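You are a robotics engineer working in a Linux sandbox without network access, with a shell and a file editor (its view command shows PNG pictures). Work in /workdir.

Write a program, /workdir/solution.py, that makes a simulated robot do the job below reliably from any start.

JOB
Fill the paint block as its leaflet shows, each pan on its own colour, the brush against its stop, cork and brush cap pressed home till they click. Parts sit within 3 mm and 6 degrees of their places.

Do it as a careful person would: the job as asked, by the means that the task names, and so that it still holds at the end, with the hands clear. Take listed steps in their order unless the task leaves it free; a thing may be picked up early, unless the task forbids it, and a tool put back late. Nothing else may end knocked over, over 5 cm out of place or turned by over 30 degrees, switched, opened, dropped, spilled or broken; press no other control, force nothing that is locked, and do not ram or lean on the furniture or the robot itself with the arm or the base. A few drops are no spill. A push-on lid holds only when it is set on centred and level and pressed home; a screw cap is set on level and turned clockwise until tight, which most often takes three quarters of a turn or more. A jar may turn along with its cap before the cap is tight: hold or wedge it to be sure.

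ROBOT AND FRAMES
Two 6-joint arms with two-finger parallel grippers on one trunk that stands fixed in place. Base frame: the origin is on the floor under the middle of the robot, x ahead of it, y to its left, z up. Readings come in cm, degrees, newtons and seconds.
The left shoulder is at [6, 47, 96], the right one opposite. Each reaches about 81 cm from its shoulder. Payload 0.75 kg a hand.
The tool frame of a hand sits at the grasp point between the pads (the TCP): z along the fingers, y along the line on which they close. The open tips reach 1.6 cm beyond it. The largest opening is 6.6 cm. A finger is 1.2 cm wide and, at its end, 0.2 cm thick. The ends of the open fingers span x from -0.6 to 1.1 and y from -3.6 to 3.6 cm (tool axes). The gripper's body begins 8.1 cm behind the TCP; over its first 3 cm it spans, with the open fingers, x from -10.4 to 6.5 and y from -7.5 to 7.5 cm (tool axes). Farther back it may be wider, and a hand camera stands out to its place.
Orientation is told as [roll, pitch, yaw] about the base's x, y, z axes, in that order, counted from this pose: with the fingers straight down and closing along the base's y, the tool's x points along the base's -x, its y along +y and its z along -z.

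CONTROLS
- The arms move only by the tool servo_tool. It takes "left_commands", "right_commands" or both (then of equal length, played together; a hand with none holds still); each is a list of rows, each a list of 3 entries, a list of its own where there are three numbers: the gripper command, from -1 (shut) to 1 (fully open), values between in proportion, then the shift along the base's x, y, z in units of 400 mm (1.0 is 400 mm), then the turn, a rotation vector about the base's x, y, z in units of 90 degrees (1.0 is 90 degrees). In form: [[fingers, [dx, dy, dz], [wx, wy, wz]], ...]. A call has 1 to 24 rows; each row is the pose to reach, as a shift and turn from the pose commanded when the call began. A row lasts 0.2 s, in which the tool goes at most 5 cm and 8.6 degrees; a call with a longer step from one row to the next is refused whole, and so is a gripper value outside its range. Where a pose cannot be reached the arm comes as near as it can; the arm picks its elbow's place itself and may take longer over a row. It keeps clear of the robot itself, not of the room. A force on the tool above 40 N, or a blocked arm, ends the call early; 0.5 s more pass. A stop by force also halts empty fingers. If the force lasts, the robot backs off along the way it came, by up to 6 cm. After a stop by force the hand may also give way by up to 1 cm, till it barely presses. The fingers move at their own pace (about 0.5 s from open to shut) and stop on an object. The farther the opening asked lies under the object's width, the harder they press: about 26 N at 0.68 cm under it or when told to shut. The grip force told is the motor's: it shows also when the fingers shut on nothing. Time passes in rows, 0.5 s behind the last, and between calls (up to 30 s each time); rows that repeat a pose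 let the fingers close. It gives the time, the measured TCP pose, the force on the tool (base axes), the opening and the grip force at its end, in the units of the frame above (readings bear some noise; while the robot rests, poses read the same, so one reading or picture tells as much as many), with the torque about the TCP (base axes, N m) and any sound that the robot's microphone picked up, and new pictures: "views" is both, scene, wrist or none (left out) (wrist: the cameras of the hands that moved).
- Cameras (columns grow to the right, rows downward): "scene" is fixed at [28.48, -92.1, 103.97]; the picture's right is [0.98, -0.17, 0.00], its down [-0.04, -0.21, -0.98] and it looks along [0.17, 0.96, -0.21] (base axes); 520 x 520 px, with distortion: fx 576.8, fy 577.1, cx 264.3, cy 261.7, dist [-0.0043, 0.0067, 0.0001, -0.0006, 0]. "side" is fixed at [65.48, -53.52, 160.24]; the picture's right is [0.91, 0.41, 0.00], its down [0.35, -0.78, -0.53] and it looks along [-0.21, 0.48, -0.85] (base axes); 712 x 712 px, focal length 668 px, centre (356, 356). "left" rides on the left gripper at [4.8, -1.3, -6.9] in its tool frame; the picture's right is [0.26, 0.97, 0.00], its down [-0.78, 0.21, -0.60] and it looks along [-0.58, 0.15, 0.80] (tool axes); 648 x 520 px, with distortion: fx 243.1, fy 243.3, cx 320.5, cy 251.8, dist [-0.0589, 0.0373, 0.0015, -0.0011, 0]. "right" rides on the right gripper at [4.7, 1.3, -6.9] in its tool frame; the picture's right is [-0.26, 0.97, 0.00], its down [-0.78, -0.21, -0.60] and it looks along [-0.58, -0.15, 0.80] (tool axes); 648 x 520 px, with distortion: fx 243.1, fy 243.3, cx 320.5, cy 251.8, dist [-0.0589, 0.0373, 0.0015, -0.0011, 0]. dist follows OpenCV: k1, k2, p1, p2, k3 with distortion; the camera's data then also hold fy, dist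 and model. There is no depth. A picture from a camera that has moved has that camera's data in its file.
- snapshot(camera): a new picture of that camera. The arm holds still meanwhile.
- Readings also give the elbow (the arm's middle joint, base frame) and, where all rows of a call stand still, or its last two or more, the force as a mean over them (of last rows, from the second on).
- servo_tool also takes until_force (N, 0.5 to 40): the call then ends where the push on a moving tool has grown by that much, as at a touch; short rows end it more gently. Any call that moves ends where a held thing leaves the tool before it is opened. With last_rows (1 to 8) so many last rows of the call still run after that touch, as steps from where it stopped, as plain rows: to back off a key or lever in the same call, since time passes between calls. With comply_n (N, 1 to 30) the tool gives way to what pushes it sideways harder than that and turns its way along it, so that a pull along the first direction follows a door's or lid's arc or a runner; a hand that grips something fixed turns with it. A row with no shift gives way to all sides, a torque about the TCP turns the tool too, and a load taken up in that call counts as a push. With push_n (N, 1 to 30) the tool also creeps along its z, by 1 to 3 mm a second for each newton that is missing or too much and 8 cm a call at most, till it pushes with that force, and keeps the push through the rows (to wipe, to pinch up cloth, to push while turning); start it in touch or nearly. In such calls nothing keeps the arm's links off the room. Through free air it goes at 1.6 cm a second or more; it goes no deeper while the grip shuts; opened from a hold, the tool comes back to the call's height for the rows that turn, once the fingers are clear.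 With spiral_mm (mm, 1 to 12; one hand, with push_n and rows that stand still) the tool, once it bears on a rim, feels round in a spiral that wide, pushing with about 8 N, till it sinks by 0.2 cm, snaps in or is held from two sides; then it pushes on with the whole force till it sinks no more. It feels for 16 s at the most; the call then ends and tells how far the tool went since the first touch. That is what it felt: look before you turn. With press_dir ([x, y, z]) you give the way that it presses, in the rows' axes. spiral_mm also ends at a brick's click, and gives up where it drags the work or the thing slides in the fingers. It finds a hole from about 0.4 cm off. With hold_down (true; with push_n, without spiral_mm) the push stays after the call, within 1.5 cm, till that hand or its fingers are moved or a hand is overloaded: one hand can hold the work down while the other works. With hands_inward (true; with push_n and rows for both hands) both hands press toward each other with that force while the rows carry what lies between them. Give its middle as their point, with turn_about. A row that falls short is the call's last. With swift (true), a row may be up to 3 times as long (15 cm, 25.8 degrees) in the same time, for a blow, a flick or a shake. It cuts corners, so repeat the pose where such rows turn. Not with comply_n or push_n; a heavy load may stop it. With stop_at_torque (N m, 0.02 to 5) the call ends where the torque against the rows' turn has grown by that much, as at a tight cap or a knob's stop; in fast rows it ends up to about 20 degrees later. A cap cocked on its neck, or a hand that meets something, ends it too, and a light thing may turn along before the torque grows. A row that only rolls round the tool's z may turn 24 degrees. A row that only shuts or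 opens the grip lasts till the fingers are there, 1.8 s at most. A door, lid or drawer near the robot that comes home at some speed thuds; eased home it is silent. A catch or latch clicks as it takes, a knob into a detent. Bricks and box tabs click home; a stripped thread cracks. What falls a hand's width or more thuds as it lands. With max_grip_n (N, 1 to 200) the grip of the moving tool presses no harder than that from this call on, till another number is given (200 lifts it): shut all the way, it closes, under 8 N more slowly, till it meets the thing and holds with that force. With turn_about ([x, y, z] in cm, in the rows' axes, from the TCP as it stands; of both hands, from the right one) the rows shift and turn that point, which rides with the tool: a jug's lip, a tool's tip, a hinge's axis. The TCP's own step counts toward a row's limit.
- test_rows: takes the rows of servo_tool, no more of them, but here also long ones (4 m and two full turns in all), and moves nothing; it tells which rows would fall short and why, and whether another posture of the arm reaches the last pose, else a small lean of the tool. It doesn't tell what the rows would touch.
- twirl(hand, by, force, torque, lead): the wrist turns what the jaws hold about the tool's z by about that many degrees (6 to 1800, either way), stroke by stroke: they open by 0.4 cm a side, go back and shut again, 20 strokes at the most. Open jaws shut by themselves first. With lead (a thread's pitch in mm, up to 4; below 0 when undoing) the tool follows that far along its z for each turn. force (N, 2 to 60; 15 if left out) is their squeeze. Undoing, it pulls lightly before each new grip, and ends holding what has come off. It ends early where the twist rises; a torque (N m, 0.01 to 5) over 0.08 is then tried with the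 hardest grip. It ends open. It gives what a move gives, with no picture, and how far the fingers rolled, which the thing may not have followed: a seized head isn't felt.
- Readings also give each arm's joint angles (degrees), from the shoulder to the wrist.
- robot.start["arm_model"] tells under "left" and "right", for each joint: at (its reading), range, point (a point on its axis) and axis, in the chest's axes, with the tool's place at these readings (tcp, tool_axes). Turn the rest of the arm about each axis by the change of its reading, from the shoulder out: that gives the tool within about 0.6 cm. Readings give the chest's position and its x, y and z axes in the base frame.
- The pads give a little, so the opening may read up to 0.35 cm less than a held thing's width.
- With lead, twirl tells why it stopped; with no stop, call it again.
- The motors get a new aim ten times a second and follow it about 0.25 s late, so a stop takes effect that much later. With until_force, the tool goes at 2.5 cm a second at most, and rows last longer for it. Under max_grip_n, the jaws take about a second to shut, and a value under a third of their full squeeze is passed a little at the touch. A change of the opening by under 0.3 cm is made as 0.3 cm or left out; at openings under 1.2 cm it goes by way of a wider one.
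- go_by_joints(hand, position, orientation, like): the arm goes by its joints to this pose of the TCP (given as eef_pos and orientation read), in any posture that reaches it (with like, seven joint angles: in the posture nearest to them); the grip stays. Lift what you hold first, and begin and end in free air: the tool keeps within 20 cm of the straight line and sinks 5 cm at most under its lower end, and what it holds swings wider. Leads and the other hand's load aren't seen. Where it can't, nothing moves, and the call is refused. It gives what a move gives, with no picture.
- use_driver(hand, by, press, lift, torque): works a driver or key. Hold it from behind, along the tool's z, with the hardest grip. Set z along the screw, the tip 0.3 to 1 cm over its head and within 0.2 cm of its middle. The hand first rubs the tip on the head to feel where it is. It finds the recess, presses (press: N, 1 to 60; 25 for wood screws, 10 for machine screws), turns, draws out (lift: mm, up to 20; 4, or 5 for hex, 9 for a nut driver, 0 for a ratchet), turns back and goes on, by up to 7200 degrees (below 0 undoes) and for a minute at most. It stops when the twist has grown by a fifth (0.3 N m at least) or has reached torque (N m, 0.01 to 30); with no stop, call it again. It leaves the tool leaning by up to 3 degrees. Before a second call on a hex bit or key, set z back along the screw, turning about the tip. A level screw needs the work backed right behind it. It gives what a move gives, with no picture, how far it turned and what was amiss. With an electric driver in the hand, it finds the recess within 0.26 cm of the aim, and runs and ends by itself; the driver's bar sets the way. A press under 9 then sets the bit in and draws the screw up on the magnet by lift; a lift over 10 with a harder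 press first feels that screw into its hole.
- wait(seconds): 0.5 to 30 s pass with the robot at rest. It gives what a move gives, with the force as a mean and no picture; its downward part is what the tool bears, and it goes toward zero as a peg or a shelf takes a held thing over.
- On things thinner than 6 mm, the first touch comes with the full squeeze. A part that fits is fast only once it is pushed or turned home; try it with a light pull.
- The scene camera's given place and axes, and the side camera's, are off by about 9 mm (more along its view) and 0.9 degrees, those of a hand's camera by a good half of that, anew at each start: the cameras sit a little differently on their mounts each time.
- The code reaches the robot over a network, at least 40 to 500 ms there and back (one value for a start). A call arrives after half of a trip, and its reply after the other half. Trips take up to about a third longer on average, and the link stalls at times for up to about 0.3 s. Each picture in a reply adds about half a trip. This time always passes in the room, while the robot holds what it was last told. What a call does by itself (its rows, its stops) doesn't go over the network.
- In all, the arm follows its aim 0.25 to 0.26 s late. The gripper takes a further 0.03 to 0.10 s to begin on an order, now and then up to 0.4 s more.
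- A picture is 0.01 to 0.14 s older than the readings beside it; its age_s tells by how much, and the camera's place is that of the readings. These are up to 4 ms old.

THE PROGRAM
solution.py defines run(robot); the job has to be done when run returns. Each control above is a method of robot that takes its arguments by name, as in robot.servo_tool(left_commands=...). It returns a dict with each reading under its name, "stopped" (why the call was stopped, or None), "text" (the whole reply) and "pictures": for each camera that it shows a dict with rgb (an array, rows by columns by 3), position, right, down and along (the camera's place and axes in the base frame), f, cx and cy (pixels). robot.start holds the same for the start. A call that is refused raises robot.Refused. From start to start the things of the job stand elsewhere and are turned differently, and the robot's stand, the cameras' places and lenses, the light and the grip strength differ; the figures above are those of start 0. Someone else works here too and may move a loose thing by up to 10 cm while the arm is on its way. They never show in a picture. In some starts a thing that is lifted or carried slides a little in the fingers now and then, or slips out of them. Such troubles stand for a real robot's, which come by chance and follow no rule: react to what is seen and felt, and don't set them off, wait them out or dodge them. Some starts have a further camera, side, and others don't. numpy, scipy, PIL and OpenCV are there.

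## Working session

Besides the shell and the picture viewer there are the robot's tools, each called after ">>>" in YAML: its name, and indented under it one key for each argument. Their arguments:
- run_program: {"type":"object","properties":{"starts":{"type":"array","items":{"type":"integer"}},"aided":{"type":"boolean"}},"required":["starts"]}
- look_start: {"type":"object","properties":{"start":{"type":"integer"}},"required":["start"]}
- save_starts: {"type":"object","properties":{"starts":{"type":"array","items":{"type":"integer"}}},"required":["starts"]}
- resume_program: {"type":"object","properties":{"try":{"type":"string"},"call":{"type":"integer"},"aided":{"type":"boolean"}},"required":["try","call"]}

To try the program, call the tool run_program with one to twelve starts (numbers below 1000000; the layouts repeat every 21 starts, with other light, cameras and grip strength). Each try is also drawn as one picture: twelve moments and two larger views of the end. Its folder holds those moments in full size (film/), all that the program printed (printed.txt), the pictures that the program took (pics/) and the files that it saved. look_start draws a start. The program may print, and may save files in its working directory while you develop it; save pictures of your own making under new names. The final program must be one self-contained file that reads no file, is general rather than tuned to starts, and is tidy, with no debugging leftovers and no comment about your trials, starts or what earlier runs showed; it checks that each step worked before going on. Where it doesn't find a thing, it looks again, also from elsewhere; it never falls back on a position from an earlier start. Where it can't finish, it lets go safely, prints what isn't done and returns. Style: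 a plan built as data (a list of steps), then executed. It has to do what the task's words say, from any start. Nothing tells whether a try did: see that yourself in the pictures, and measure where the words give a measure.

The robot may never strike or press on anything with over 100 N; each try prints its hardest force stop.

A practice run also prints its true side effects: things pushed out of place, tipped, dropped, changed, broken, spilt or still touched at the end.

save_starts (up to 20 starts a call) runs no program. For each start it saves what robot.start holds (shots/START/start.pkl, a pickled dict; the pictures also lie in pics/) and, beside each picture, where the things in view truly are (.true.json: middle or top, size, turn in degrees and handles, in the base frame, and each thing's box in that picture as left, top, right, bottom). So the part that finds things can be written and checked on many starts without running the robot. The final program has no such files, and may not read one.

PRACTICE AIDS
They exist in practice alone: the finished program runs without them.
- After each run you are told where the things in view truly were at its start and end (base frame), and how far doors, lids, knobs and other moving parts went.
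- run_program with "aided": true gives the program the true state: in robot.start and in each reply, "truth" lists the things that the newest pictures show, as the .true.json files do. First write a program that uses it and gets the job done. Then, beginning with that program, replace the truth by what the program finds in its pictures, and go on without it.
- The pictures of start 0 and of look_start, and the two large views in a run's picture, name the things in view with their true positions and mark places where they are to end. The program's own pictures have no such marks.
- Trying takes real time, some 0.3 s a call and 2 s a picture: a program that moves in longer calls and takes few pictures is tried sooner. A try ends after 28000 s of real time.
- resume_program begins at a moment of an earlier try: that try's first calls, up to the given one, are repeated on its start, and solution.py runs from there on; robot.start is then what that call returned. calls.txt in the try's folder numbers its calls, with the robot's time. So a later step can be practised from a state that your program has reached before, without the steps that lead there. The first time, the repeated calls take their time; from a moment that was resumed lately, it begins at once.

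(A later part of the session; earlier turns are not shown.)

>>> run_program:
  starts: [71,72,73,74,75,76,77,78,79,80,81,82]

```text
start 71: the program ran to its end; ended at 344 s after 100 calls; force stops 0; side effects: none; picture: runs/024_start71/film.png
truly, at the start (base frame, cm): paint block middle [58.5, -10.2, 75.3], turned -84.0 degrees; yellow paint pan middle [48.1, 16.0, 74.8], turned -96.0 degrees; orange paint pan middle [65.9, 22.9, 74.8], turned 114.0 degrees; red paint pan middle [41.2, 6.1, 74.8], turned -13.0 degrees; pink paint pan middle [64.6, 5.5, 74.8], turned -111.0 degrees; purple paint pan middle [42.5, 24.6, 74.8], turned -145.0 degrees; blue paint pan middle [62.7, 16.0, 74.8], turned -95.0 degrees; green paint pan middle [54.9, 7.1, 74.8], turned 83.0 degrees; brown paint pan middle [40.6, 16.4, 74.8], turned -75.0 degrees; black paint pan middle [57.6, 22.4, 74.8], turned -109.0 degrees; teal water pot middle [57.6, -32.7, 76.1], turned -96.0 degrees; white mixing dish middle [41.5, -1.3, 74.9], turned 10.0 degrees; pocket brush middle [45.1, -16.2, 75.2], turned 6.0 degrees; cork stopper middle [64.8, -39.9, 75.1], turned -114.0 degrees; brass brush cap middle [44.5, -30.6, 74.6], turned 0.0 degrees; pine needle quill middle [35.8, 44.3, 75.2], turned 0.0 degrees
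truly, at the end (base frame, cm): paint block middle [57.1, -18.0, 75.3], turned -84.0 degrees; yellow paint pan middle [48.1, 16.0, 74.8], turned -96.0 degrees; orange paint pan middle [65.9, 22.9, 74.8], turned 114.0 degrees; red paint pan middle [41.2, 6.1, 74.8], turned -13.0 degrees; pink paint pan middle [64.6, 5.5, 74.8], turned -111.0 degrees; purple paint pan middle [42.5, 24.6, 74.8], turned -145.0 degrees; blue paint pan middle [62.7, 16.0, 74.8], turned -95.0 degrees; green paint pan middle [54.9, 7.1, 74.8], turned 83.0 degrees; brown paint pan middle [40.6, 16.4, 74.8], turned -75.0 degrees; black paint pan middle [57.6, 22.4, 74.8], turned -109.0 degrees; teal water pot middle [57.6, -32.7, 76.1], turned -96.0 degrees; white mixing dish middle [41.5, -1.3, 74.9], turned 10.0 degrees; pocket brush middle [45.1, -16.2, 75.2], turned 6.0 degrees; cork stopper middle [64.8, -39.9, 75.1], turned -114.0 degrees; brass brush cap middle [44.5, -30.6, 74.6], turned 0.0 degrees; iris leaf quill middle [28.2, 44.3, 75.2], turned 0.0 degrees
look over the table: the block has moved
look over the table: the left hand can't get a look there
look over the table: the left hand can't get a look there
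look over the table: the left hand can't get a look there
look over the table: the left hand can't get a look there
look over the table: the left hand can't get a look there
not done: look over the table; draw the block near; seat the red pan; seat the orange pan; seat the yellow pan; seat the blue pan; seat the purple pan; seat the pink pan; seat the black pan; seat the brown pan; seat the green pan; seat the dish; seat the pot; cork the pot; lay the brush against its stop; lead the cap over the bristles; press the cap home; see that the capped brush lies against its stop; check the filled block

start 72: the program ran to its end; ended at 598 s after 232 calls; force stops 0; side effects: none; picture: runs/024_start72/film.png
truly, at the start (base frame, cm): paint block middle [55.3, -6.7, 75.3], turned -84.0 degrees; yellow paint pan middle [45.7, 15.7, 74.8], turned -101.0 degrees; orange paint pan middle [63.1, 20.5, 74.8], turned -41.0 degrees; red paint pan middle [39.5, 7.5, 74.8], turned -23.0 degrees; pink paint pan middle [57.4, 9.5, 74.8], turned 32.0 degrees; purple paint pan middle [39.7, 24.7, 74.8], turned -23.0 degrees; blue paint pan middle [54.4, 17.1, 74.8], turned -139.0 degrees; green paint pan middle [51.4, 10.7, 74.8], turned -115.0 degrees; brown paint pan middle [44.8, 10.4, 74.8], turned 117.0 degrees; black paint pan middle [46.2, 25.8, 74.8], turned -114.0 degrees; teal water pot middle [46.3, -37.0, 76.1], turned 27.0 degrees; white mixing dish middle [40.9, -15.0, 74.9], turned -83.0 degrees; pocket brush middle [42.3, -25.3, 75.2], turned -28.0 degrees; cork stopper middle [57.3, -27.7, 75.1], turned 106.0 degrees; brass brush cap middle [63.7, -25.9, 74.6], turned -136.0 degrees; brush rest middle [43.1, -24.0, 74.6], turned -118.0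 degrees
truly, at the end (base frame, cm): paint block middle [45.5, -4.4, 75.3], turned -85.0 degrees; yellow paint pan middle [50.4, 3.4, 75.7], turned -107.0 degrees; orange paint pan middle [50.8, -1.1, 75.7], turned -63.0 degrees; red paint pan middle [51.2, -5.4, 75.7], turned -39.0 degrees; pink paint pan middle [46.0, 3.0, 75.7], turned 20.0 degrees; purple paint pan middle [46.4, -1.5, 75.7], turned -22.0 degrees; blue paint pan middle [46.8, -5.8, 75.7], turned -149.0 degrees; green paint pan middle [41.6, 2.6, 75.7], turned -118.0 degrees; brown paint pan middle [42.0, -1.9, 75.7], turned 167.0 degrees; black paint pan middle [42.4, -6.2, 75.7], turned -91.0 degrees; teal water pot middle [51.1, -10.5, 77.0], turned 51.0 degrees; white mixing dish middle [44.5, -11.1, 75.8], turned -84.0 degrees; pocket brush middle [38.8, -4.6, 76.2], turned 5.0 degrees; cork stopper middle [51.1, -10.5, 79.3], turned 124.0 degrees; brass brush cap middle [39.2, -9.4, 76.2], turned 5.0 degrees; iris leaf quill middle [28.2, 44.3, 75.2], turned 0.0 degrees
the paint block is filled

start 73: the program ran to its end; ended at 740 s after 294 calls; force stops 0; side effects: none; picture: runs/024_start73/film.png
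truly, at the start (base frame, cm): paint block middle [56.2, -17.0, 75.3], turned -90.0 degrees; yellow paint pan middle [49.1, 1.8, 74.8], turned -93.0 degrees; orange paint pan middle [62.2, 8.1, 74.8], turned -170.0 degrees; red paint pan middle [41.8, -16.4, 74.8], turned -170.0 degrees; pink paint pan middle [62.4, -1.4, 74.8], turned -123.0 degrees; purple paint pan middle [47.8, 15.6, 74.8], turned -140.0 degrees; blue paint pan middle [55.2, 1.6, 74.8], turned -166.0 degrees; green paint pan middle [42.7, -6.2, 74.8], turned 37.0 degrees; brown paint pan middle [44.1, 8.9, 74.8], turned -115.0 degrees; black paint pan middle [56.3, 12.9, 74.8], turned -102.0 degrees; teal water pot middle [52.8, -34.1, 76.1], turned 2.0 degrees; white mixing dish middle [54.3, -42.0, 74.9], turned -128.0 degrees; pocket brush middle [42.2, -26.1, 75.2], turned 16.0 degrees; cork stopper middle [62.8, -32.0, 75.1], turned -25.0 degrees; brass brush cap middle [51.9, -52.3, 74.6], turned 158.0 degrees; brush rest middle [41.9, -24.6, 74.6], turned -74.0 degrees
truly, at the end (base frame, cm): paint block middle [45.8, -2.8, 75.3], turned -91.0 degrees; yellow paint pan middle [51.6, 4.3, 75.7], turned -81.0 degrees; orange paint pan middle [51.5, -0.1, 75.7], turned 178.0 degrees; red paint pan middle [51.4, -4.6, 75.7], turned -178.0 degrees; pink paint pan middle [47.2, 4.4, 75.7], turned -31.0 degrees; purple paint pan middle [47.1, 0.1, 75.7], turned -152.0 degrees; blue paint pan middle [47.0, -4.4, 75.7], turned -166.0 degrees; green paint pan middle [42.8, 4.5, 75.7], turned 63.0 degrees; brown paint pan middle [42.7, 0.2, 75.7], turned -123.0 degrees; black paint pan middle [42.6, -4.2, 75.7], turned -123.0 degrees; teal water pot middle [50.7, -9.5, 77.0], turned 27.0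 degrees; white mixing dish middle [44.1, -9.4, 75.8], turned -71.0 degrees; pocket brush middle [39.2, -2.3, 76.2], turned -1.0 degrees; cork stopper middle [50.7, -9.5, 79.3], turned 8.0 degrees; brass brush cap middle [39.1, -7.1, 76.2], turned -1.0 degrees; iris leaf quill middle [28.2, 34.3, 75.2], turned 0.0 degrees
seat the pot: the pot sits badly in the fingers
the paint block is filled

start 74: the program ran to its end; ended at 600 s after 229 calls; force stops 0; side effects: none; picture: runs/024_start74/film.png
truly, at the start (base frame, cm): paint block middle [51.1, -7.2, 75.3], turned 21.0 degrees; yellow paint pan middle [53.6, 16.4, 74.8], turned -119.0 degrees; orange paint pan middle [58.2, 26.7, 74.8], turned -150.0 degrees; red paint pan middle [39.5, 12.3, 74.8], turned 46.0 degrees; pink paint pan middle [59.9, 7.6, 74.8], turned 107.0 degrees; purple paint pan middle [40.2, 26.3, 74.8], turned 133.0 degrees; blue paint pan middle [65.0, 12.4, 74.8], turned 109.0 degrees; green paint pan middle [54.0, 10.1, 74.8], turned -67.0 degrees; brown paint pan middle [48.6, 9.8, 74.8], turned -80.0 degrees; black paint pan middle [41.2, 20.5, 74.8], turned 64.0 degrees; teal water pot middle [61.2, -24.3, 76.1], turned -149.0 degrees; white mixing dish middle [60.4, -40.5, 74.9], turned 69.0 degrees; pocket brush middle [44.4, -26.7, 75.2], turned 20.0 degrees; cork stopper middle [41.8, -43.1, 75.1], turned 150.0 degrees; brass brush cap middle [52.1, -34.3, 74.6], turned -51.0 degrees; brush rest middle [43.9, -25.2, 74.6], turned -70.0 degrees
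truly, at the end (base frame, cm): paint block middle [45.4, -4.3, 75.3], turned -80.0 degrees; yellow paint pan middle [49.6, 3.8, 75.7], turned -131.0 degrees; orange paint pan middle [50.3, -0.5, 75.7], turned -107.0 degrees; red paint pan middle [51.1, -4.9, 75.7], turned 28.0 degrees; pink paint pan middle [45.3, 3.0, 75.7], turned 95.0 degrees; purple paint pan middle [46.0, -1.3, 75.7], turned 164.0 degrees; blue paint pan middle [46.8, -5.6, 75.7], turned 86.0 degrees; green paint pan middle [41.0, 2.3, 75.7], turned -61.0 degrees; brown paint pan middle [41.7, -2.0, 75.7], turned -82.0 degrees; black paint pan middle [42.4, -6.4, 75.7], turned 65.0 degrees; teal water pot middle [51.3, -9.9, 77.0], turned -132.0 degrees; white mixing dish middle [44.9, -11.1, 75.8], turned 135.0 degrees; pocket brush middle [38.7, -5.1, 76.2], turned 10.0 degrees; cork stopper middle [51.3, -9.9, 79.3], turned -177.0 degrees; brass brush cap middle [39.5, -9.9, 76.2], turned 10.0 degrees; flax quill middle [32.2, 44.3, 75.2], turned 180.0 degrees
the paint block is filled

start 75: the program ran to its end; ended at 600 s after 229 calls; force stops 0; side effects: none; picture: runs/024_start75/film.png
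truly, at the start (base frame, cm): paint block middle [56.7, 0.1, 75.3], turned -90.0 degrees; yellow paint pan middle [50.6, 25.8, 74.8], turned -169.0 degrees; orange paint pan middle [57.3, 33.7, 74.8], turned -60.0 degrees; red paint pan middle [41.8, 8.6, 74.8], turned -165.0 degrees; pink paint pan middle [56.2, 17.5, 74.8], turned 133.0 degrees; purple paint pan middle [40.0, 30.4, 74.8], turned 152.0 degrees; blue paint pan middle [60.9, 23.0, 74.8], turned 152.0 degrees; green paint pan middle [47.6, 15.4, 74.8], turned 125.0 degrees; brown paint pan middle [42.7, 21.0, 74.8], turned -148.0 degrees; black paint pan middle [47.0, 32.3, 74.8], turned 158.0 degrees; teal water pot middle [48.1, -32.3, 76.1], turned -158.0 degrees; white mixing dish middle [39.0, -4.0, 74.9], turned 52.0 degrees; pocket brush middle [41.4, -19.8, 75.2], turned -21.0 degrees; cork stopper middle [59.9, -17.7, 75.1], turned 147.0 degrees; brass brush cap middle [50.4, -23.9, 74.6], turned -159.0 degrees; brush rest middle [42.0, -18.4, 74.6], turned -111.0 degrees
truly, at the end (base frame, cm): paint block middle [45.7, 2.3, 75.3], turned -90.0 degrees; yellow paint pan middle [51.2, 9.5, 75.7], turned 175.0 degrees; orange paint pan middle [51.2, 5.2, 75.7], turned -89.0 degrees; red paint pan middle [51.2, 0.7, 75.7], turned 176.0 degrees; pink paint pan middle [46.8, 9.5, 75.7], turned 120.0 degrees; purple paint pan middle [46.8, 5.1, 75.7], turned 130.0 degrees; blue paint pan middle [46.8, 0.8, 75.7], turned 125.0 degrees; green paint pan middle [42.4, 9.5, 75.7], turned 146.0 degrees; brown paint pan middle [42.4, 5.1, 75.7], turned -162.0 degrees; black paint pan middle [42.4, 0.7, 75.7], turned 135.0 degrees; teal water pot middle [50.6, -4.3, 77.0], turned -133.0 degrees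; white mixing dish middle [44.0, -4.3, 75.8], turned 57.0 degrees; pocket brush middle [38.9, 2.5, 76.2], turned 0.0 degrees; cork stopper middle [50.6, -4.3, 79.3], turned 161.0 degrees; brass brush cap middle [38.9, -2.3, 76.2], turned 0.0 degrees; raw ink stick middle [44.7, -49.5, 74.6], turned -95.0 degrees
the paint block is filled

start 76: the program ran to its end; ended at 626 s after 245 calls; force stops 0; side effects: none; picture: runs/024_start76/film.png
truly, at the start (base frame, cm): paint block middle [56.7, -9.1, 75.3], turned -85.0 degrees; yellow paint pan middle [56.7, 19.9, 74.8], turned -18.0 degrees; orange paint pan middle [64.0, 25.3, 74.8], turned 149.0 degrees; red paint pan middle [44.2, 10.6, 74.8], turned -19.0 degrees; pink paint pan middle [64.4, 12.4, 74.8], turned 113.0 degrees; purple paint pan middle [43.6, 21.2, 74.8], turned 70.0 degrees; blue paint pan middle [44.0, 4.0, 74.8], turned -153.0 degrees; green paint pan middle [52.3, 12.5, 74.8], turned -60.0 degrees; brown paint pan middle [49.5, 7.1, 74.8], turned 88.0 degrees; black paint pan middle [50.4, 21.5, 74.8], turned -114.0 degrees; teal water pot middle [41.2, -14.9, 76.1], turned -54.0 degrees; white mixing dish middle [60.4, -27.6, 74.9], turned -2.0 degrees; pocket brush middle [42.8, -30.1, 75.2], turned 20.0 degrees; cork stopper middle [73.6, -33.4, 75.1], turned -50.0 degrees; brass brush cap middle [53.5, -24.8, 74.6], turned -15.0 degrees; brush rest middle [42.4, -28.7, 74.6], turned -70.0 degrees
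truly, at the end (base frame, cm): paint block middle [45.7, -2.4, 75.3], turned -85.0 degrees; yellow paint pan middle [50.6, 5.2, 75.7], turned -33.0 degrees; orange paint pan middle [51.0, 0.8, 75.7], turned 104.0 degrees; red paint pan middle [51.4, -3.5, 75.7], turned -42.0 degrees; pink paint pan middle [46.3, 4.8, 75.7], turned 96.0 degrees; purple paint pan middle [46.6, 0.5, 75.7], turned 54.0 degrees; blue paint pan middle [47.0, -3.9, 75.7], turned -147.0 degrees; green paint pan middle [41.9, 4.5, 75.7], turned -64.0 degrees; brown paint pan middle [42.2, 0.2, 75.7], turned 77.0 degrees; black paint pan middle [42.6, -4.2, 75.7], turned -140.0 degrees; teal water pot middle [51.2, -8.6, 77.0], turned -57.0 degrees; white mixing dish middle [44.6, -9.2, 75.8], turned 52.0 degrees; pocket brush middle [39.0, -2.7, 76.2], turned 4.0 degrees; cork stopper middle [51.2, -8.6, 79.3], turned -82.0 degrees; brass brush cap middle [39.3, -7.5, 76.2], turned -176.0 degrees; iris leaf quill middle [28.2, 44.3, 75.2], turned 0.0 degrees
the paint block is filled

start 77: the program ran to its end; ended at 649 s after 240 calls; force stops 0; side effects: none; picture: runs/024_start77/film.png
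truly, at the start (base frame, cm): paint block middle [55.7, -4.3, 75.3], turned 177.0 degrees; yellow paint pan middle [54.4, 23.8, 74.8], turned 176.0 degrees; orange paint pan middle [66.9, 29.9, 74.8], turned 163.0 degrees; red paint pan middle [42.8, 9.3, 74.8], turned -153.0 degrees; pink paint pan middle [65.9, 13.4, 74.8], turned -66.0 degrees; purple paint pan middle [43.2, 25.3, 74.8], turned -35.0 degrees; blue paint pan middle [57.1, 18.4, 74.8], turned 159.0 degrees; green paint pan middle [48.9, 10.4, 74.8], turned 164.0 degrees; brown paint pan middle [44.7, 17.9, 74.8], turned -77.0 degrees; black paint pan middle [63.0, 21.0, 74.8], turned 44.0 degrees; teal water pot middle [56.2, -36.3, 76.1], turned 64.0 degrees; white mixing dish middle [37.9, -10.8, 74.9], turned 44.0 degrees; pocket brush middle [56.7, -23.0, 75.2], turned -35.0 degrees; cork stopper middle [40.3, -2.7, 75.1], turned -35.0 degrees; brass brush cap middle [40.9, -21.0, 74.6], turned -171.0 degrees; iris leaf quill middle [39.6, 49.4, 75.2], turned 0.0 degrees
truly, at the end (base frame, cm): paint block middle [46.2, 1.7, 75.3], turned -104.0 degrees; yellow paint pan middle [53.4, 7.4, 75.7], turned 161.0 degrees; orange paint pan middle [52.4, 3.1, 75.7], turned 124.0 degrees; red paint pan middle [51.3, -1.2, 75.7], turned -154.0 degrees; pink paint pan middle [49.1, 8.4, 75.7], turned -79.0 degrees; purple paint pan middle [48.1, 4.1, 75.7], turned -51.0 degrees; blue paint pan middle [47.1, -0.1, 75.7], turned 139.0 degrees; green paint pan middle [44.8, 9.5, 75.7], turned 162.0 degrees; brown paint pan middle [43.8, 5.2, 75.7], turned -99.0 degrees; black paint pan middle [42.8, 0.9, 75.7], turned 16.0 degrees; teal water pot middle [49.6, -6.0, 77.0], turned 96.0 degrees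; white mixing dish middle [43.1, -4.4, 75.8], turned 44.0 degrees; pocket brush middle [39.8, 3.6, 76.2], turned -14.0 degrees; cork stopper middle [49.6, -6.0, 79.3], turned -43.0 degrees; brass brush cap middle [38.6, -1.1, 76.2], turned 166.0 degrees; flax quill middle [32.2, 49.4, 75.2], turned 180.0 degrees
the paint block is filled

start 78: the program ran to its end; ended at 722 s after 265 calls; force stops 0; side effects: none; picture: runs/024_start78/film.png
truly, at the start (base frame, cm): paint block middle [58.3, -8.7, 75.3], turned -95.0 degrees; yellow paint pan middle [44.9, 3.0, 74.8], turned -64.0 degrees; orange paint pan middle [50.6, 15.7, 74.8], turned 92.0 degrees; red paint pan middle [44.2, 19.0, 74.8], turned 67.0 degrees; pink paint pan middle [64.9, 6.1, 74.8], turned -125.0 degrees; purple paint pan middle [39.3, 12.7, 74.8], turned -171.0 degrees; blue paint pan middle [57.9, 7.3, 74.8], turned -73.0 degrees; green paint pan middle [51.0, 6.7, 74.8], turned -81.0 degrees; brown paint pan middle [55.7, 19.4, 74.8], turned -86.0 degrees; black paint pan middle [61.2, 24.4, 74.8], turned -28.0 degrees; teal water pot middle [59.4, -32.6, 76.1], turned -70.0 degrees; white mixing dish middle [44.4, -3.9, 74.9], turned -54.0 degrees; pocket brush middle [40.1, -24.3, 75.2], turned 11.0 degrees; cork stopper middle [53.1, -24.0, 75.1], turned 105.0 degrees; brass brush cap middle [46.3, -33.2, 74.6], turned -166.0 degrees; brush rest middle [39.9, -22.8, 74.6], turned -79.0 degrees
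truly, at the end (base frame, cm): paint block middle [46.0, 1.5, 75.3], turned -94.0 degrees; yellow paint pan middle [52.1, 8.3, 75.7], turned -55.0 degrees; orange paint pan middle [51.8, 3.9, 75.7], turned 84.0 degrees; red paint pan middle [51.4, -0.5, 75.7], turned 77.0 degrees; pink paint pan middle [47.7, 8.6, 75.7], turned -103.0 degrees; purple paint pan middle [47.4, 4.2, 75.7], turned -171.0 degrees; blue paint pan middle [47.1, -0.2, 75.7], turned -104.0 degrees; green paint pan middle [43.3, 9.0, 75.7], turned -76.0 degrees; brown paint pan middle [43.0, 4.5, 75.7], turned -107.0 degrees; black paint pan middle [42.7, 0.2, 75.7], turned -58.0 degrees; teal water pot middle [50.5, -5.4, 77.0], turned -41.0 degrees; white mixing dish middle [43.9, -5.0, 75.8], turned -45.0 degrees; pocket brush middle [39.4, 2.3, 76.2], turned -5.0 degrees; cork stopper middle [50.5, -5.4, 79.3], turned 121.0 degrees; brass brush cap middle [39.0, -2.5, 76.2], turned -5.0 degrees; iris leaf quill middle [39.6, 44.3, 75.2], turned 0.0 degrees
the paint block is filled

start 79: the program ran to its end; ended at 683 s after 269 calls; force stops 0; side effects: none; picture: runs/024_start79/film.png
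truly, at the start (base frame, cm): paint block middle [58.9, -15.2, 75.3], turned -91.0 degrees; yellow paint pan middle [48.5, 8.9, 74.8], turned -170.0 degrees; orange paint pan middle [65.0, 15.7, 74.8], turned -21.0 degrees; red paint pan middle [45.7, -3.3, 74.8], turned -52.0 degrees; pink paint pan middle [53.1, 0.8, 74.8], turned -151.0 degrees; purple paint pan middle [42.2, 18.0, 74.8], turned -74.0 degrees; blue paint pan middle [55.0, 9.5, 74.8], turned -161.0 degrees; green paint pan middle [44.4, -9.6, 74.8], turned 39.0 degrees; brown paint pan middle [40.7, 9.3, 74.8], turned 175.0 degrees; black paint pan middle [57.0, 15.6, 74.8], turned 114.0 degrees; teal water pot middle [37.4, -31.5, 76.1], turned 30.0 degrees; white mixing dish middle [37.0, -2.7, 74.9], turned -33.0 degrees; pocket brush middle [44.6, -23.3, 75.2], turned 18.0 degrees; cork stopper middle [51.8, -43.5, 75.1], turned 32.0 degrees; brass brush cap middle [59.9, -37.1, 74.6], turned -167.0 degrees; brush rest middle [44.2, -21.8, 74.6], turned -72.0 degrees
truly, at the end (base frame, cm): paint block middle [46.4, -4.7, 75.3], turned -93.0 degrees; yellow paint pan middle [52.3, 2.3, 75.7], turned -173.0 degrees; orange paint pan middle [52.1, -2.1, 75.7], turned -40.0 degrees; red paint pan middle [51.9, -6.5, 75.7], turned -58.0 degrees; pink paint pan middle [47.9, 2.5, 75.7], turned -154.0 degrees; purple paint pan middle [47.7, -1.9, 75.7], turned -94.0 degrees; blue paint pan middle [47.5, -6.3, 75.7], turned -177.0 degrees; green paint pan middle [43.5, 2.6, 75.7], turned 36.0 degrees; brown paint pan middle [43.3, -1.7, 75.7], turned 169.0 degrees; black paint pan middle [43.1, -6.1, 75.7], turned 90.0 degrees; teal water pot middle [51.1, -11.5, 77.0], turned 42.0 degrees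; white mixing dish middle [44.5, -11.1, 75.8], turned -45.0 degrees; pocket brush middle [39.8, -4.1, 76.2], turned -2.0 degrees; cork stopper middle [51.1, -11.5, 79.3], turned 65.0 degrees; brass brush cap middle [39.6, -8.9, 76.2], turned 178.0 degrees; coconut fibre quill middle [47.2, 39.3, 75.2], turned 0.0 degrees
lay the brush against its stop: the brush doesn't lie against its stop
the paint block is filled

start 80: the program ran to its end; ended at 567 s after 233 calls; force stops 0; side effects: none; picture: runs/024_start80/film.png
truly, at the start (base frame, cm): paint block middle [56.7, 0.4, 75.3], turned -86.0 degrees; yellow paint pan middle [51.0, 24.3, 74.8], turned -61.0 degrees; orange paint pan middle [68.2, 32.4, 74.8], turned -68.0 degrees; red paint pan middle [48.7, 18.0, 74.8], turned -23.0 degrees; pink paint pan middle [61.9, 20.7, 74.8], turned -176.0 degrees; purple paint pan middle [45.5, 34.1, 74.8], turned -12.0 degrees; blue paint pan middle [60.0, 26.1, 74.8], turned 22.0 degrees; green paint pan middle [54.3, 18.8, 74.8], turned 164.0 degrees; brown paint pan middle [39.9, 23.0, 74.8], turned -106.0 degrees; black paint pan middle [43.0, 29.0, 74.8], turned -123.0 degrees; teal water pot middle [59.4, -14.8, 76.1], turned 69.0 degrees; white mixing dish middle [42.7, 10.0, 74.9], turned -68.0 degrees; pocket brush middle [40.8, -16.3, 75.2], turned -8.0 degrees; cork stopper middle [71.2, -24.2, 75.1], turned 111.0 degrees; brass brush cap middle [58.6, -26.9, 74.6], turned 103.0 degrees; brush rest middle [41.1, -14.8, 74.6], turned -98.0 degrees
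truly, at the end (base frame, cm): paint block middle [45.4, 4.5, 75.3], turned -86.0 degrees; yellow paint pan middle [50.4, 12.0, 75.7], turned -60.0 degrees; orange paint pan middle [50.7, 7.7, 75.7], turned -96.0 degrees; red paint pan middle [51.0, 3.3, 75.7], turned -33.0 degrees; pink paint pan middle [46.0, 11.8, 75.7], turned 164.0 degrees; purple paint pan middle [46.3, 7.4, 75.7], turned -38.0 degrees; blue paint pan middle [46.7, 3.0, 75.7], turned -4.0 degrees; green paint pan middle [41.6, 11.4, 75.7], turned 149.0 degrees; brown paint pan middle [41.9, 7.1, 75.7], turned -119.0 degrees; black paint pan middle [42.3, 2.6, 75.7], turned -147.0 degrees; teal water pot middle [50.8, -1.7, 77.0], turned 85.0 degrees; white mixing dish middle [44.2, -2.2, 75.8], turned -86.0 degrees; pocket brush middle [38.6, 4.3, 76.2], turned 4.0 degrees; cork stopper middle [50.8, -1.7, 79.3], turned 138.0 degrees; brass brush cap middle [38.9, -0.5, 76.2], turned -176.0 degrees; iris leaf quill middle [28.2, 54.3, 75.2], turned 0.0 degrees
press the cap home: the cap doesn't click home
the paint block is filled

start 81: the program ran to its end; ended at 636 s after 226 calls; force stops 0; side effects: none; picture: runs/024_start81/film.png
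truly, at the start (base frame, cm): paint block middle [53.2, 1.8, 75.3], turned 168.0 degrees; yellow paint pan middle [49.1, 24.3, 74.8], turned -76.0 degrees; orange paint pan middle [63.8, 31.0, 74.8], turned 16.0 degrees; red paint pan middle [46.6, 16.6, 74.8], turned 136.0 degrees; pink paint pan middle [66.0, 20.1, 74.8], turned -12.0 degrees; purple paint pan middle [39.9, 33.9, 74.8], turned 114.0 degrees; blue paint pan middle [59.8, 15.7, 74.8], turned 50.0 degrees; green paint pan middle [54.3, 16.4, 74.8], turned -70.0 degrees; brown paint pan middle [41.2, 23.6, 74.8], turned -53.0 degrees; black paint pan middle [50.6, 30.8, 74.8], turned -71.0 degrees; teal water pot middle [36.6, -14.5, 76.1], turned -57.0 degrees; white mixing dish middle [54.3, -33.9, 74.9], turned -172.0 degrees; pocket brush middle [44.5, -18.1, 75.2], turned -2.0 degrees; cork stopper middle [60.2, -26.2, 75.1], turned 72.0 degrees; brass brush cap middle [59.3, -14.3, 74.6], turned 65.0 degrees; brush rest middle [44.6, -16.6, 74.6], turned -92.0 degrees
truly, at the end (base frame, cm): paint block middle [45.5, 2.4, 75.3], turned -100.0 degrees; yellow paint pan middle [52.3, 8.4, 75.7], turned -88.0 degrees; orange paint pan middle [51.5, 4.1, 75.7], turned -12.0 degrees; red paint pan middle [50.7, -0.2, 75.7], turned 107.0 degrees; pink paint pan middle [47.9, 9.3, 75.7], turned -30.0 degrees; purple paint pan middle [47.2, 4.9, 75.7], turned 90.0 degrees; blue paint pan middle [46.5, 0.6, 75.7], turned 31.0 degrees; green paint pan middle [43.6, 10.0, 75.7], turned -91.0 degrees; brown paint pan middle [42.8, 5.7, 75.7], turned -78.0 degrees; black paint pan middle [42.1, 1.4, 75.7], turned -103.0 degrees; teal water pot middle [49.3, -5.0, 77.0], turned -70.0 degrees; white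 mixing dish middle [42.8, -3.8, 75.8], turned -137.0 degrees; pocket brush middle [38.9, 3.9, 76.2], turned -10.0 degrees; cork stopper middle [49.3, -5.0, 79.3], turned 95.0 degrees; brass brush cap middle [38.0, -0.9, 76.2], turned 170.0 degrees; iris leaf quill middle [28.2, 54.3, 75.2], turned 0.0 degrees
the paint block is filled

start 82: the program ran to its end; ended at 584 s after 220 calls; force stops 0; side effects: none; picture: runs/024_start82/film.png
truly, at the start (base frame, cm): paint block middle [51.0, -1.6, 75.3], turned -98.0 degrees; yellow paint pan middle [59.6, 24.1, 74.8], turned -2.0 degrees; orange paint pan middle [49.3, 20.4, 74.8], turned 118.0 degrees; red paint pan middle [42.1, 13.9, 74.8], turned 10.0 degrees; pink paint pan middle [57.9, 14.4, 74.8], turned -93.0 degrees; purple paint pan middle [43.2, 19.8, 74.8], turned 132.0 degrees; blue paint pan middle [54.9, 21.2, 74.8], turned -89.0 degrees; green paint pan middle [51.6, 14.2, 74.8], turned 7.0 degrees; brown paint pan middle [40.0, 27.0, 74.8], turned -21.0 degrees; black paint pan middle [58.8, 30.3, 74.8], turned -40.0 degrees; teal water pot middle [50.0, -39.1, 76.1], turned -60.0 degrees; white mixing dish middle [55.7, -18.4, 74.9], turned 152.0 degrees; pocket brush middle [41.0, -22.5, 75.2], turned 10.0 degrees; cork stopper middle [61.2, -34.0, 75.1], turned 155.0 degrees; brass brush cap middle [53.0, -27.1, 74.6], turned -53.0 degrees; coconut fibre quill middle [47.2, 49.3, 75.2], turned 0.0 degrees
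truly, at the end (base frame, cm): paint block middle [45.3, 2.6, 75.3], turned -99.0 degrees; yellow paint pan middle [51.8, 8.9, 75.7], turned -19.0 degrees; orange paint pan middle [51.2, 4.6, 75.7], turned 106.0 degrees; red paint pan middle [50.5, 0.2, 75.7], turned 22.0 degrees; pink paint pan middle [47.5, 9.5, 75.7], turned -114.0 degrees; purple paint pan middle [46.8, 5.2, 75.7], turned 121.0 degrees; blue paint pan middle [46.2, 0.9, 75.7], turned -112.0 degrees; green paint pan middle [43.1, 10.2, 75.7], turned 47.0 degrees; brown paint pan middle [42.5, 5.9, 75.7], turned -41.0 degrees; black paint pan middle [41.8, 1.5, 75.7], turned -95.0 degrees; teal water pot middle [49.2, -4.7, 77.0], turned -26.0 degrees; white mixing dish middle [42.6, -3.7, 75.8], turned 172.0 degrees; pocket brush middle [38.6, 3.7, 76.2], turned -9.0 degrees; cork stopper middle [49.2, -4.7, 79.3], turned -173.0 degrees; brass brush cap middle [37.9, -1.0, 76.2], turned -9.0 degrees; iris leaf quill middle [28.2, 49.3, 75.2], turned 0.0 degrees
the paint block is filled
```

```bash
cd /workdir && cat runs/024_start71/dev.txt | cut -c1-220 | head -50; cat runs/024_start71/calls.txt | head -40 | cut -c1-150; for s in 73 79 80; do echo == $s; grep -E "TROUBLE|LOST|FOUND" runs/024_start$s/dev.txt | cut -c1-200; done
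```

```text
[0] == look over the table t 1
[10]    block left 0.17/0.28 306 [-0.62  0.39 -0.43 -2.63 -0.02 -5.83]
[10]    block left 0.17/0.27 332 [-2.2   2.49 -0.04 -0.36 -4.39 -6.48]
[10]    block left 0.20/0.30 265 [-1.89  1.88 -0.56 -0.27 -6.61 -8.18]
[10]    block left 0.23/0.31 290 [ 0.4   2.59 -0.54  4.32  6.05  7.64]
[10]    block left 0.38/0.54 81 [ 0.43 -2.66 -0.22 -2.31  2.02 -3.17]
[10]    block left 0.38/0.60 50 [-2.1  -0.01 -0.12 -0.83 -0.38 -3.88]
[10]    block left 0.40/0.66 94 [-0.3  -1.95  0.18 -1.89  2.35 -2.77]
[10]    block left 0.39/0.49 76 [-1.6  -0.42  0.79 -5.13 -2.49 -5.42]
[10]    block left 0.20/0.35 319 [-0.81 -0.85 -1.58 -2.22 -2.83 -8.55]
[10]    block left 0.52/0.56 297 [-1.61 -1.24 -0.17  2.71 -2.04 -1.23]
[10]    block left 0.95/0.96 350 [-0.06 -0.69 -0.07  2.57 -2.39 -0.93]
[10]    block left 0.38/0.50 312 [-0.76  1.07  0.11  1.7   2.93 -2.68]
[10]    block left 0.68/0.82 91 [-0.86  0.12  1.3  -2.55  7.87 -9.94]
[10]    block left 0.80/0.82 82 [ 0.35 -2.15 -1.05  0.76  1.8  -8.25]
[10]    block left 0.86/0.89 76 [-0.94  0.19  1.49 -1.9   7.69 -9.88]
[10]    block left 0.90/0.93 92 [ 0.05 -1.81 -0.05  2.99 -2.8  -6.8 ]
[10]    block right 0.54/0.56 48 [ 0.94  1.23  0.52 -1.84 -1.54  5.15]
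[10]    block right 0.66/0.68 44 [ 2.61  1.81  0.46 -3.2  -0.11  3.75]
[10]    block right 0.70/0.73 37 [ 0.09  0.33  0.84 -3.09  2.28  3.56]
[10]    block right 0.52/0.53 60 [ 2.72  1.46  0.11 -5.06  1.38  1.67]
[10]    block right 0.42/0.52 229 [ 1.6   3.12 -2.07  2.26 -3.98 -4.38]
[10]    block right 0.35/0.41 271 [ 3.88  5.3  -2.41  1.48 -5.43 -5.58]
[10]    block right 0.35/0.40 304 [ 2.97  3.95 -3.08  1.75 -4.98 -5.19]
[10]    block right 0.42/0.52 233 [ 1.29  3.92 -1.23 -0.16 -8.74 -8.09]
[10]    block right 0.40/0.44 421 [ 0.04 -0.27  0.2   3.84  0.27  4.42]
[10]    block right 0.46/0.49 395 [-1.53 -0.78  0.16  4.14  0.82  4.28]
[10]    block right 0.97/0.98 418 [ 0.04 -0.26  0.18  3.69  0.42  4.39]
[10]    block right 0.39/0.46 409 [-0.68  1.38  0.37  4.9   5.16  6.28]
[10]    block right 0.36/0.42 343 [-0.14 -0.16  0.45  3.15  0.76  3.4 ]
[10]    block right 0.40/0.52 381 [-4.43 -0.61  2.77  1.46  5.04  0.49]
[10]    block right 0.94/0.95 343 [ 0.09 -0.26  0.23  3.01  0.31  3.6 ]
[10]    block right 0.44/0.54 315 [-0.36  1.49  0.55  1.04  6.42 -0.07]
[12]    chi 25 True [ 58.22 -10.62 -84.03]
[18]    chi 18893 False [ 58.35 -10.72 -84.21]
[18] TROUBLE the block has moved ['act', 'look_over', 'learn_from']
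[18] == make safe t 11
[19] == look over the table t 11
[28]    block left 0.19/0.28 293 [-0.85  0.98 -0.    0.98 -1.69 -0.6 ]
[28]    block left 0.14/0.23 360 [-2.31  0.21 -0.48 -0.32 -2.69 -5.51]
[28]    block left 0.20/0.28 269 [-1.94  1.8  -0.38 -0.62 -6.81 -8.2 ]
[28]    block left 0.19/0.28 310 [ 0.48  2.86 -1.06  6.51  5.45  6.23]
[28]    block left 0.43/0.54 74 [ 0.25 -2.42 -0.3  -1.25  1.98 -2.69]
[28]    block left 0.40/0.56 48 [-2.49  0.31 -0.02 -1.18  0.32 -4.02]
[28]    block left 0.41/0.67 83 [-1.33 -0.93  0.58 -0.91  3.39 -3.03]
[28]    block left 0.33/0.53 57 [-1.17 -0.96  0.17 -3.28 -6.49 -4.82]
[28]    block left 0.42/0.45 212 [ 3.03 -2.59 -2.37  2.06 -2.01  4.38]
[28]    block left 0.69/0.72 181 [-1.15 -1.97 -0.62  2.32 -2.03  4.75]
[28]    block left 0.94/0.95 246 [ 0.38 -1.39 -0.5   2.67 -2.67  5.16]
[28]    block left 0.47/0.57 219 [-0.43  0.11 -0.3  -0.92  3.28  0.79]
1 3.5 s servo_tool
2 5.8 s servo_tool
3 8.1 s servo_tool
4 10.9 s servo_tool
5 12.9 s servo_tool
6 16.8 s servo_tool
7 19.1 s servo_tool
8 21.4 s servo_tool
9 24.7 s servo_tool
10 26.8 s servo_tool
11 36.8 s servo_tool
12 40.0 s servo_tool
13 44.2 s servo_tool
14 47.2 s servo_tool
15 51.2 s servo_tool
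16 56.4 s servo_tool
17 60.0 s servo_tool
18 64.6 s servo_tool
19 66.4 s servo_tool
20 70.4 s servo_tool
21 72.4 s servo_tool
22 75.2 s servo_tool
23 77.2 s servo_tool
24 81.1 s servo_tool
25 83.5 s servo_tool
26 85.7 s servo_tool
27 88.9 s servo_tool
28 90.9 s servo_tool
29 100.4 s servo_tool
30 103.8 s servo_tool
31 108.2 s servo_tool
32 111.2 s servo_tool
33 114.8 s servo_tool
34 120.0 s servo_tool
35 121.6 s servo_tool
36 125.5 s servo_tool
37 127.6 s servo_tool
38 130.4 s servo_tool
39 132.4 s servo_tool
40 136.4 s servo_tool
== 73
[195] TROUBLE the pot sits badly in the fingers ['act', 'seat', 'insert', 'bring']
== 79
[217] TROUBLE the brush doesn't lie against its stop ['act', 'lay']
== 80
[80]    LOST pink
[209] TROUBLE the cap doesn't click home ['act', 'press_cap']
```

```bash
cd /workdir && sed -n '/== lay the brush/,$p' runs/024_start79/dev.txt | grep -v "== seat\|== look\|== draw\|== cork" | cut -c1-200 | head -48; echo; sed -n '/== press the cap/,$p' runs/024_start80/dev.txt | grep -v "== seat\|== look\|== draw\|== cork" | cut -c1-230 | head -48
```

```text
[205] == lay the brush against its stop t 45
[205] pick brush right at [ 44.67 -23.08  75.14] lean 15 swerve -103
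[206]    block right 0.58/0.82 157 [ 0.02 -0.12 -0.02  0.04  0.62  0.75]
[206]    sight brush 0.82 0.76 [ 44.76 -23.19  75.34] [ 0.09 -0.11  0.2  -0.53 -0.18 -0.17]
[209]    picked True 1.15 [-0.05  0.   -0.18  0.25 -0.    0.06]
[210]    block right 0.80/0.89 140 [-0.02  0.13 -0.02  0.03 -0.14 -0.57]
[210]    feel brush 0.60 [-0.02  0.   -0.04 -0.    0.11 -0.02]
[214]    guide swerve -144 [0.67 0.09 0.14] F[ 0 -1  6] | [0.14 0.23 0.12] F[-6 -8  5] | [0.06 0.24 0.11] F[-6 -9  7]
[215]    press [('right', array([0., 0., 0.]), array([40.01, -3.75, 75.8 ]), [-0.8, -0.5, -1.5])]
[217]    block right 0.96/1.00 170 [ 0.1   0.14 -0.02 -0.09 -0.1  -0.59]
[217]    seated? brush 0.71 0.65 [ 0.06 -0.29  0.27  0.51 -0.02  0.91]
[217]    inspect brush [0.29 0.07 0.27 0.   0.51 0.91]
[217] TROUBLE the brush doesn't lie against its stop ['act', 'lay']
[217] == make safe t 46
[218] block [ 46.54  -4.71 -92.78] front 36.25 {'cap': [60.0, -36.9], 'brush': [39.9, -4.4]} []
[218] == lay the brush against its stop t 46
[218] pick brush right at [39.93 -4.37 76.49] lean 20 swerve -143
[219]    block right 0.84/1.00 185 [ 0.01 -0.   -0.    0.22 -0.24  0.11]
[219]    seated? brush 0.69 0.62 [ 0.01 -0.03  0.   -0.21  0.01 -0.07]
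[222]    picked True 1.18 [-0.11  0.   -0.09  0.06 -0.03  0.14]
[223]    block right 0.77/0.88 137 [-0.02  0.03 -0.03  0.25 -0.1   0.12]
[223]    feel brush 0.65 [-0.1   0.03 -0.18 -0.    0.66  0.03]
[227]    guide swerve -144 [0.68 0.02 0.15] F[-1 -2  0] | [-0.13  0.02  0.12] F[-3 -5  2] | [-0.14  0.04  0.1 ] F[-5 -7  4]
[228]    press [('right', array([0., 0., 0.]), array([39.93, -3.55, 76.03]), [0.1, -0.1, -0.2])]
[230]    block right 0.90/1.00 178 [ 0.01  0.01 -0.05  0.08 -0.16 -0.13]
[230]    seated? brush 0.72 0.67 [ 0.01  0.01  0.22 -0.43  0.02  0.11]
[230]    inspect brush [-0.01  0.01  0.22 -0.   -0.43  0.11]
[230] == lead the cap over the bristles t 47
[232]    block right 0.00/0.00 0 [-0.95  1.05  0.   -0.   -0.   -0.  ]
[232]    sight cap 0.63 0.61 [ 60.08 -37.04  74.66] [ 0.12 -0.1   0.02 -0.43  1.58 -4.86]
[232]    mouth False [146.2  130.64  71.14] [254.97 254.95 236.6 ] [ 60.08 -37.04  74.66] 12.808301886607046
[232] pick cap right at [ 60.08 -37.04  74.66] lean 5 swerve -178
[234]    block right 0.80/0.88 51 [ 0.03 -0.33  0.    0.14  0.06  0.29]
[234]    sight cap 0.99 0.98 [ 60.03 -37.13  74.62] [-0.05 -0.09 -0.04  0.25 -0.87  0.48]
[237]    picked True 1.22 [-0.08  0.   -0.04 -0.05 -0.29  0.38]
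[238]    block right 0.87/0.94 87 [-0.02  0.28 -0.05 -0.53 -0.01 -0.15]
[238]    feel cap 0.94 [-0.06  0.01 -0.05  0.   -0.39  0.16]
[239]    face_bristles brush 1.00 [ 0.01  0.08  0.01 -0.   -0.04 -0.24]
[239]    feel cap 0.96 [ 0.01  0.   -0.03 -0.    0.07  0.06]
[240]    face_bristles brush 1.00 [-0.03  0.06  0.01 -0.   -0.03 -0.06]
[240]    feel cap 0.96 [-0.    0.01  0.01  0.   -0.26  0.27]
[240]    faced tip [1.47 0.05 0.01] mouth [2.12 0.19 0.16]
[243]    guide swerve -141 [3.33 0.42 0.05] F[-3 -4  4] | [2.99 0.06 0.66] F[ 1  1 -2] | [1.98 0.12 0.57] F[-3 -3  0]
[244]    guide swerve -141 [1.46 0.05 0.19] F[-2 -1  2]
[246] == press the cap home t 48
[247]    block right 0.89/0.91 85 [-0.    0.   -0.06 -0.36  0.38  0.11]
[247]    cap_on_bristles cap 0.85 [ 0.36  0.1  -0.03 -0.    0.21  0.4 ]
[247]    cap on bristles: way 1.5601313954725384

[195] == press the cap home t 45
[196]    block right 0.85/1.00 48 [-0.02 -0.   -0.04  0.06 -0.3   0.09]
[196]    cap_on_bristles cap 0.90 [ 0.44  0.12  0.03  0.    0.26 -0.09]
[196]    cap on bristles: way 1.6373552564513072
[204]    note ['stopped in row 8 (right hand): the held thing left the tool; the commanded pose is now the measured one'] stopped in row 8 (right hand): the held thing left the tool; the commanded pose is now the measured one
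[204]    note ['stopped in row 8 (right hand): the held thing left the tool; the commanded pose is now the measured one'] stopped in row 8 (right hand): the held thing left the tool; the commanded pose is now the measured one
[204]    press [('right', array([ 0.,  0., -4.]), array([40.04, -3.14, 76.72]), [-0.5, 0.1, 1.7]), ('left', array([  0.,  -0., -15.]), array([38.77, 12.21, 75.71]), [-0.5, -0.3, 1.2])]
[205]    press [('right', array([-0., -0., -2.]), array([40.04, -3.14, 76.73]), [-0.2, -0.3, 0.4]), ('left', array([ -0.,  -0., -10.]), array([38.77, 12.25, 75.73]), [4.2, -5.0, 6.8])]
[208]    press [('left', array([0., 0., 0.]), array([38.78, 12.25, 75.74]), [1.2, -0.1, -0.3])]
[209] TROUBLE the cap doesn't click home ['act', 'press_cap']
[209] == make safe t 45
[211] block [ 45.9    4.14 -86.28] front 36.25 {} []
[211] == lay the brush against its stop t 45
[211] == lead the cap over the bristles t 45
[211] == press the cap home t 45
[213]    block right 0.84/0.98 51 [ 0.02 -0.02 -0.02  0.19 -0.28  0.07]
[213]    cap_on_bristles cap 0.88 [ 0.14  0.15 -0.13 -0.    0.11  5.57]
[213]    cap on bristles: way 1.3448401729909079
[220]    press [('right', array([ 0.,  0., -4.]), array([39.82, -3.27, 75.97]), [-3.5, -5.3, 0.5]), ('left', array([  0.,  -0., -15.]), array([38.62, 12.2 , 75.73]), [5.7, -6.9, 9.3])]
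[221]    press [('right', array([ 0.,  3., -4.]), array([39.5 , -2.59, 75.99]), [-1.1, -4.4, 0.7]), ('left', array([  0.,  -3., -15.]), array([38.61, 12.24, 75.72]), [3.6, 0.9, 13.0])]
[222]    press [('right', array([ 1.,  6., -4.]), array([39.48, -2.42, 75.94]), [-0.4, -9.8, 0.7]), ('left', array([  0.,  -6., -15.]), array([38.6 , 12.25, 75.7 ]), [2.9, 7.3, 13.9])]
[223]    note ['heard: snap'] None
[223]    note ['heard: snap'] None
[223]    press [('right', array([ 1.,  9., -4.]), array([39.55, -2.28, 75.95]), [-2.7, -17.6, 0.9]), ('left', array([  1.,  -9., -15.]), array([38.59, 12.25, 75.69]), [1.1, 13.7, 14.0])]
[224]    press [('right', array([-0., -0., -2.]), array([39.59, -2.34, 76.15]), [-2.8, -4.1, 0.3]), ('left', array([ -0.,  -0., -10.]), array([38.54, 12.26, 75.71]), [4.4, -6.1, 5.4])]
[227]    press [('left', array([0., 0., 0.]), array([38.57, 12.14, 75.78]), [1.2, -1.0, -1.6])]
[228] == see that the capped brush lies against its stop t 45
[231]    block right 0.81/0.97 194 [-0.07  0.02  0.02  0.04 -0.16  0.04]
[231]    seated? capped brush 0.82 0.37 [-0.01 -0.02  0.11  0.95  0.06 -0.49]
[231]    inspect capped brush [ 0.02 -0.01  0.11  0.    0.95 -0.49]
[231] == check the filled block t 46
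[232]    block right 0.84/0.99 286 [-0.    0.01 -0.04  0.02 -0.29 -0.12]
[232]    seated? black 1.00 1.00 [-0.   -0.05  0.05  0.1  -0.26  0.  ]
[232]    seated? blue 1.00 0.92 [ 0.13  0.   -0.06 -0.25  0.03 -0.  ]
[232]    seated? brown 0.97 0.90 [-0.04  0.01  0.   -0.81  0.05 -0.  ]
[232]    seated? cork 0.97 0.96 [-0.06  0.02  0.05  0.05  0.16  0.  ]
[232]    seated? dish 1.00 0.98 [ 0.01 -0.03 -0.02 -0.91 -0.41 -0.  ]
[232]    seated? green 1.00 0.94 [-0.05  0.04 -0.07 -1.25  0.48 -0.01]
[232]    seated? orange 0.94 0.62 [ 0.11  0.08 -0.17 -1.02  1.3  -0.  ]
[232]    seated? pink 0.97 0.92 [-0.01  0.08 -0.11 -3.14  1.31 -0.01]
[232]    seated? purple 1.00 1.00 [ 0.02  0.1  -0.07 -0.33  0.04 -0.  ]
[232]    seated? red 1.00 0.96 [ 0.06 -0.02 -0.09 -0.75  1.08 -0.  ]
[232]    seated? yellow 0.91 0.57 [ 0.03  0.08 -0.17 -3.23  2.19 -0.01]
[232] == withdraw t 47
[233] end block [ 45.84   4.16 -86.36]
```

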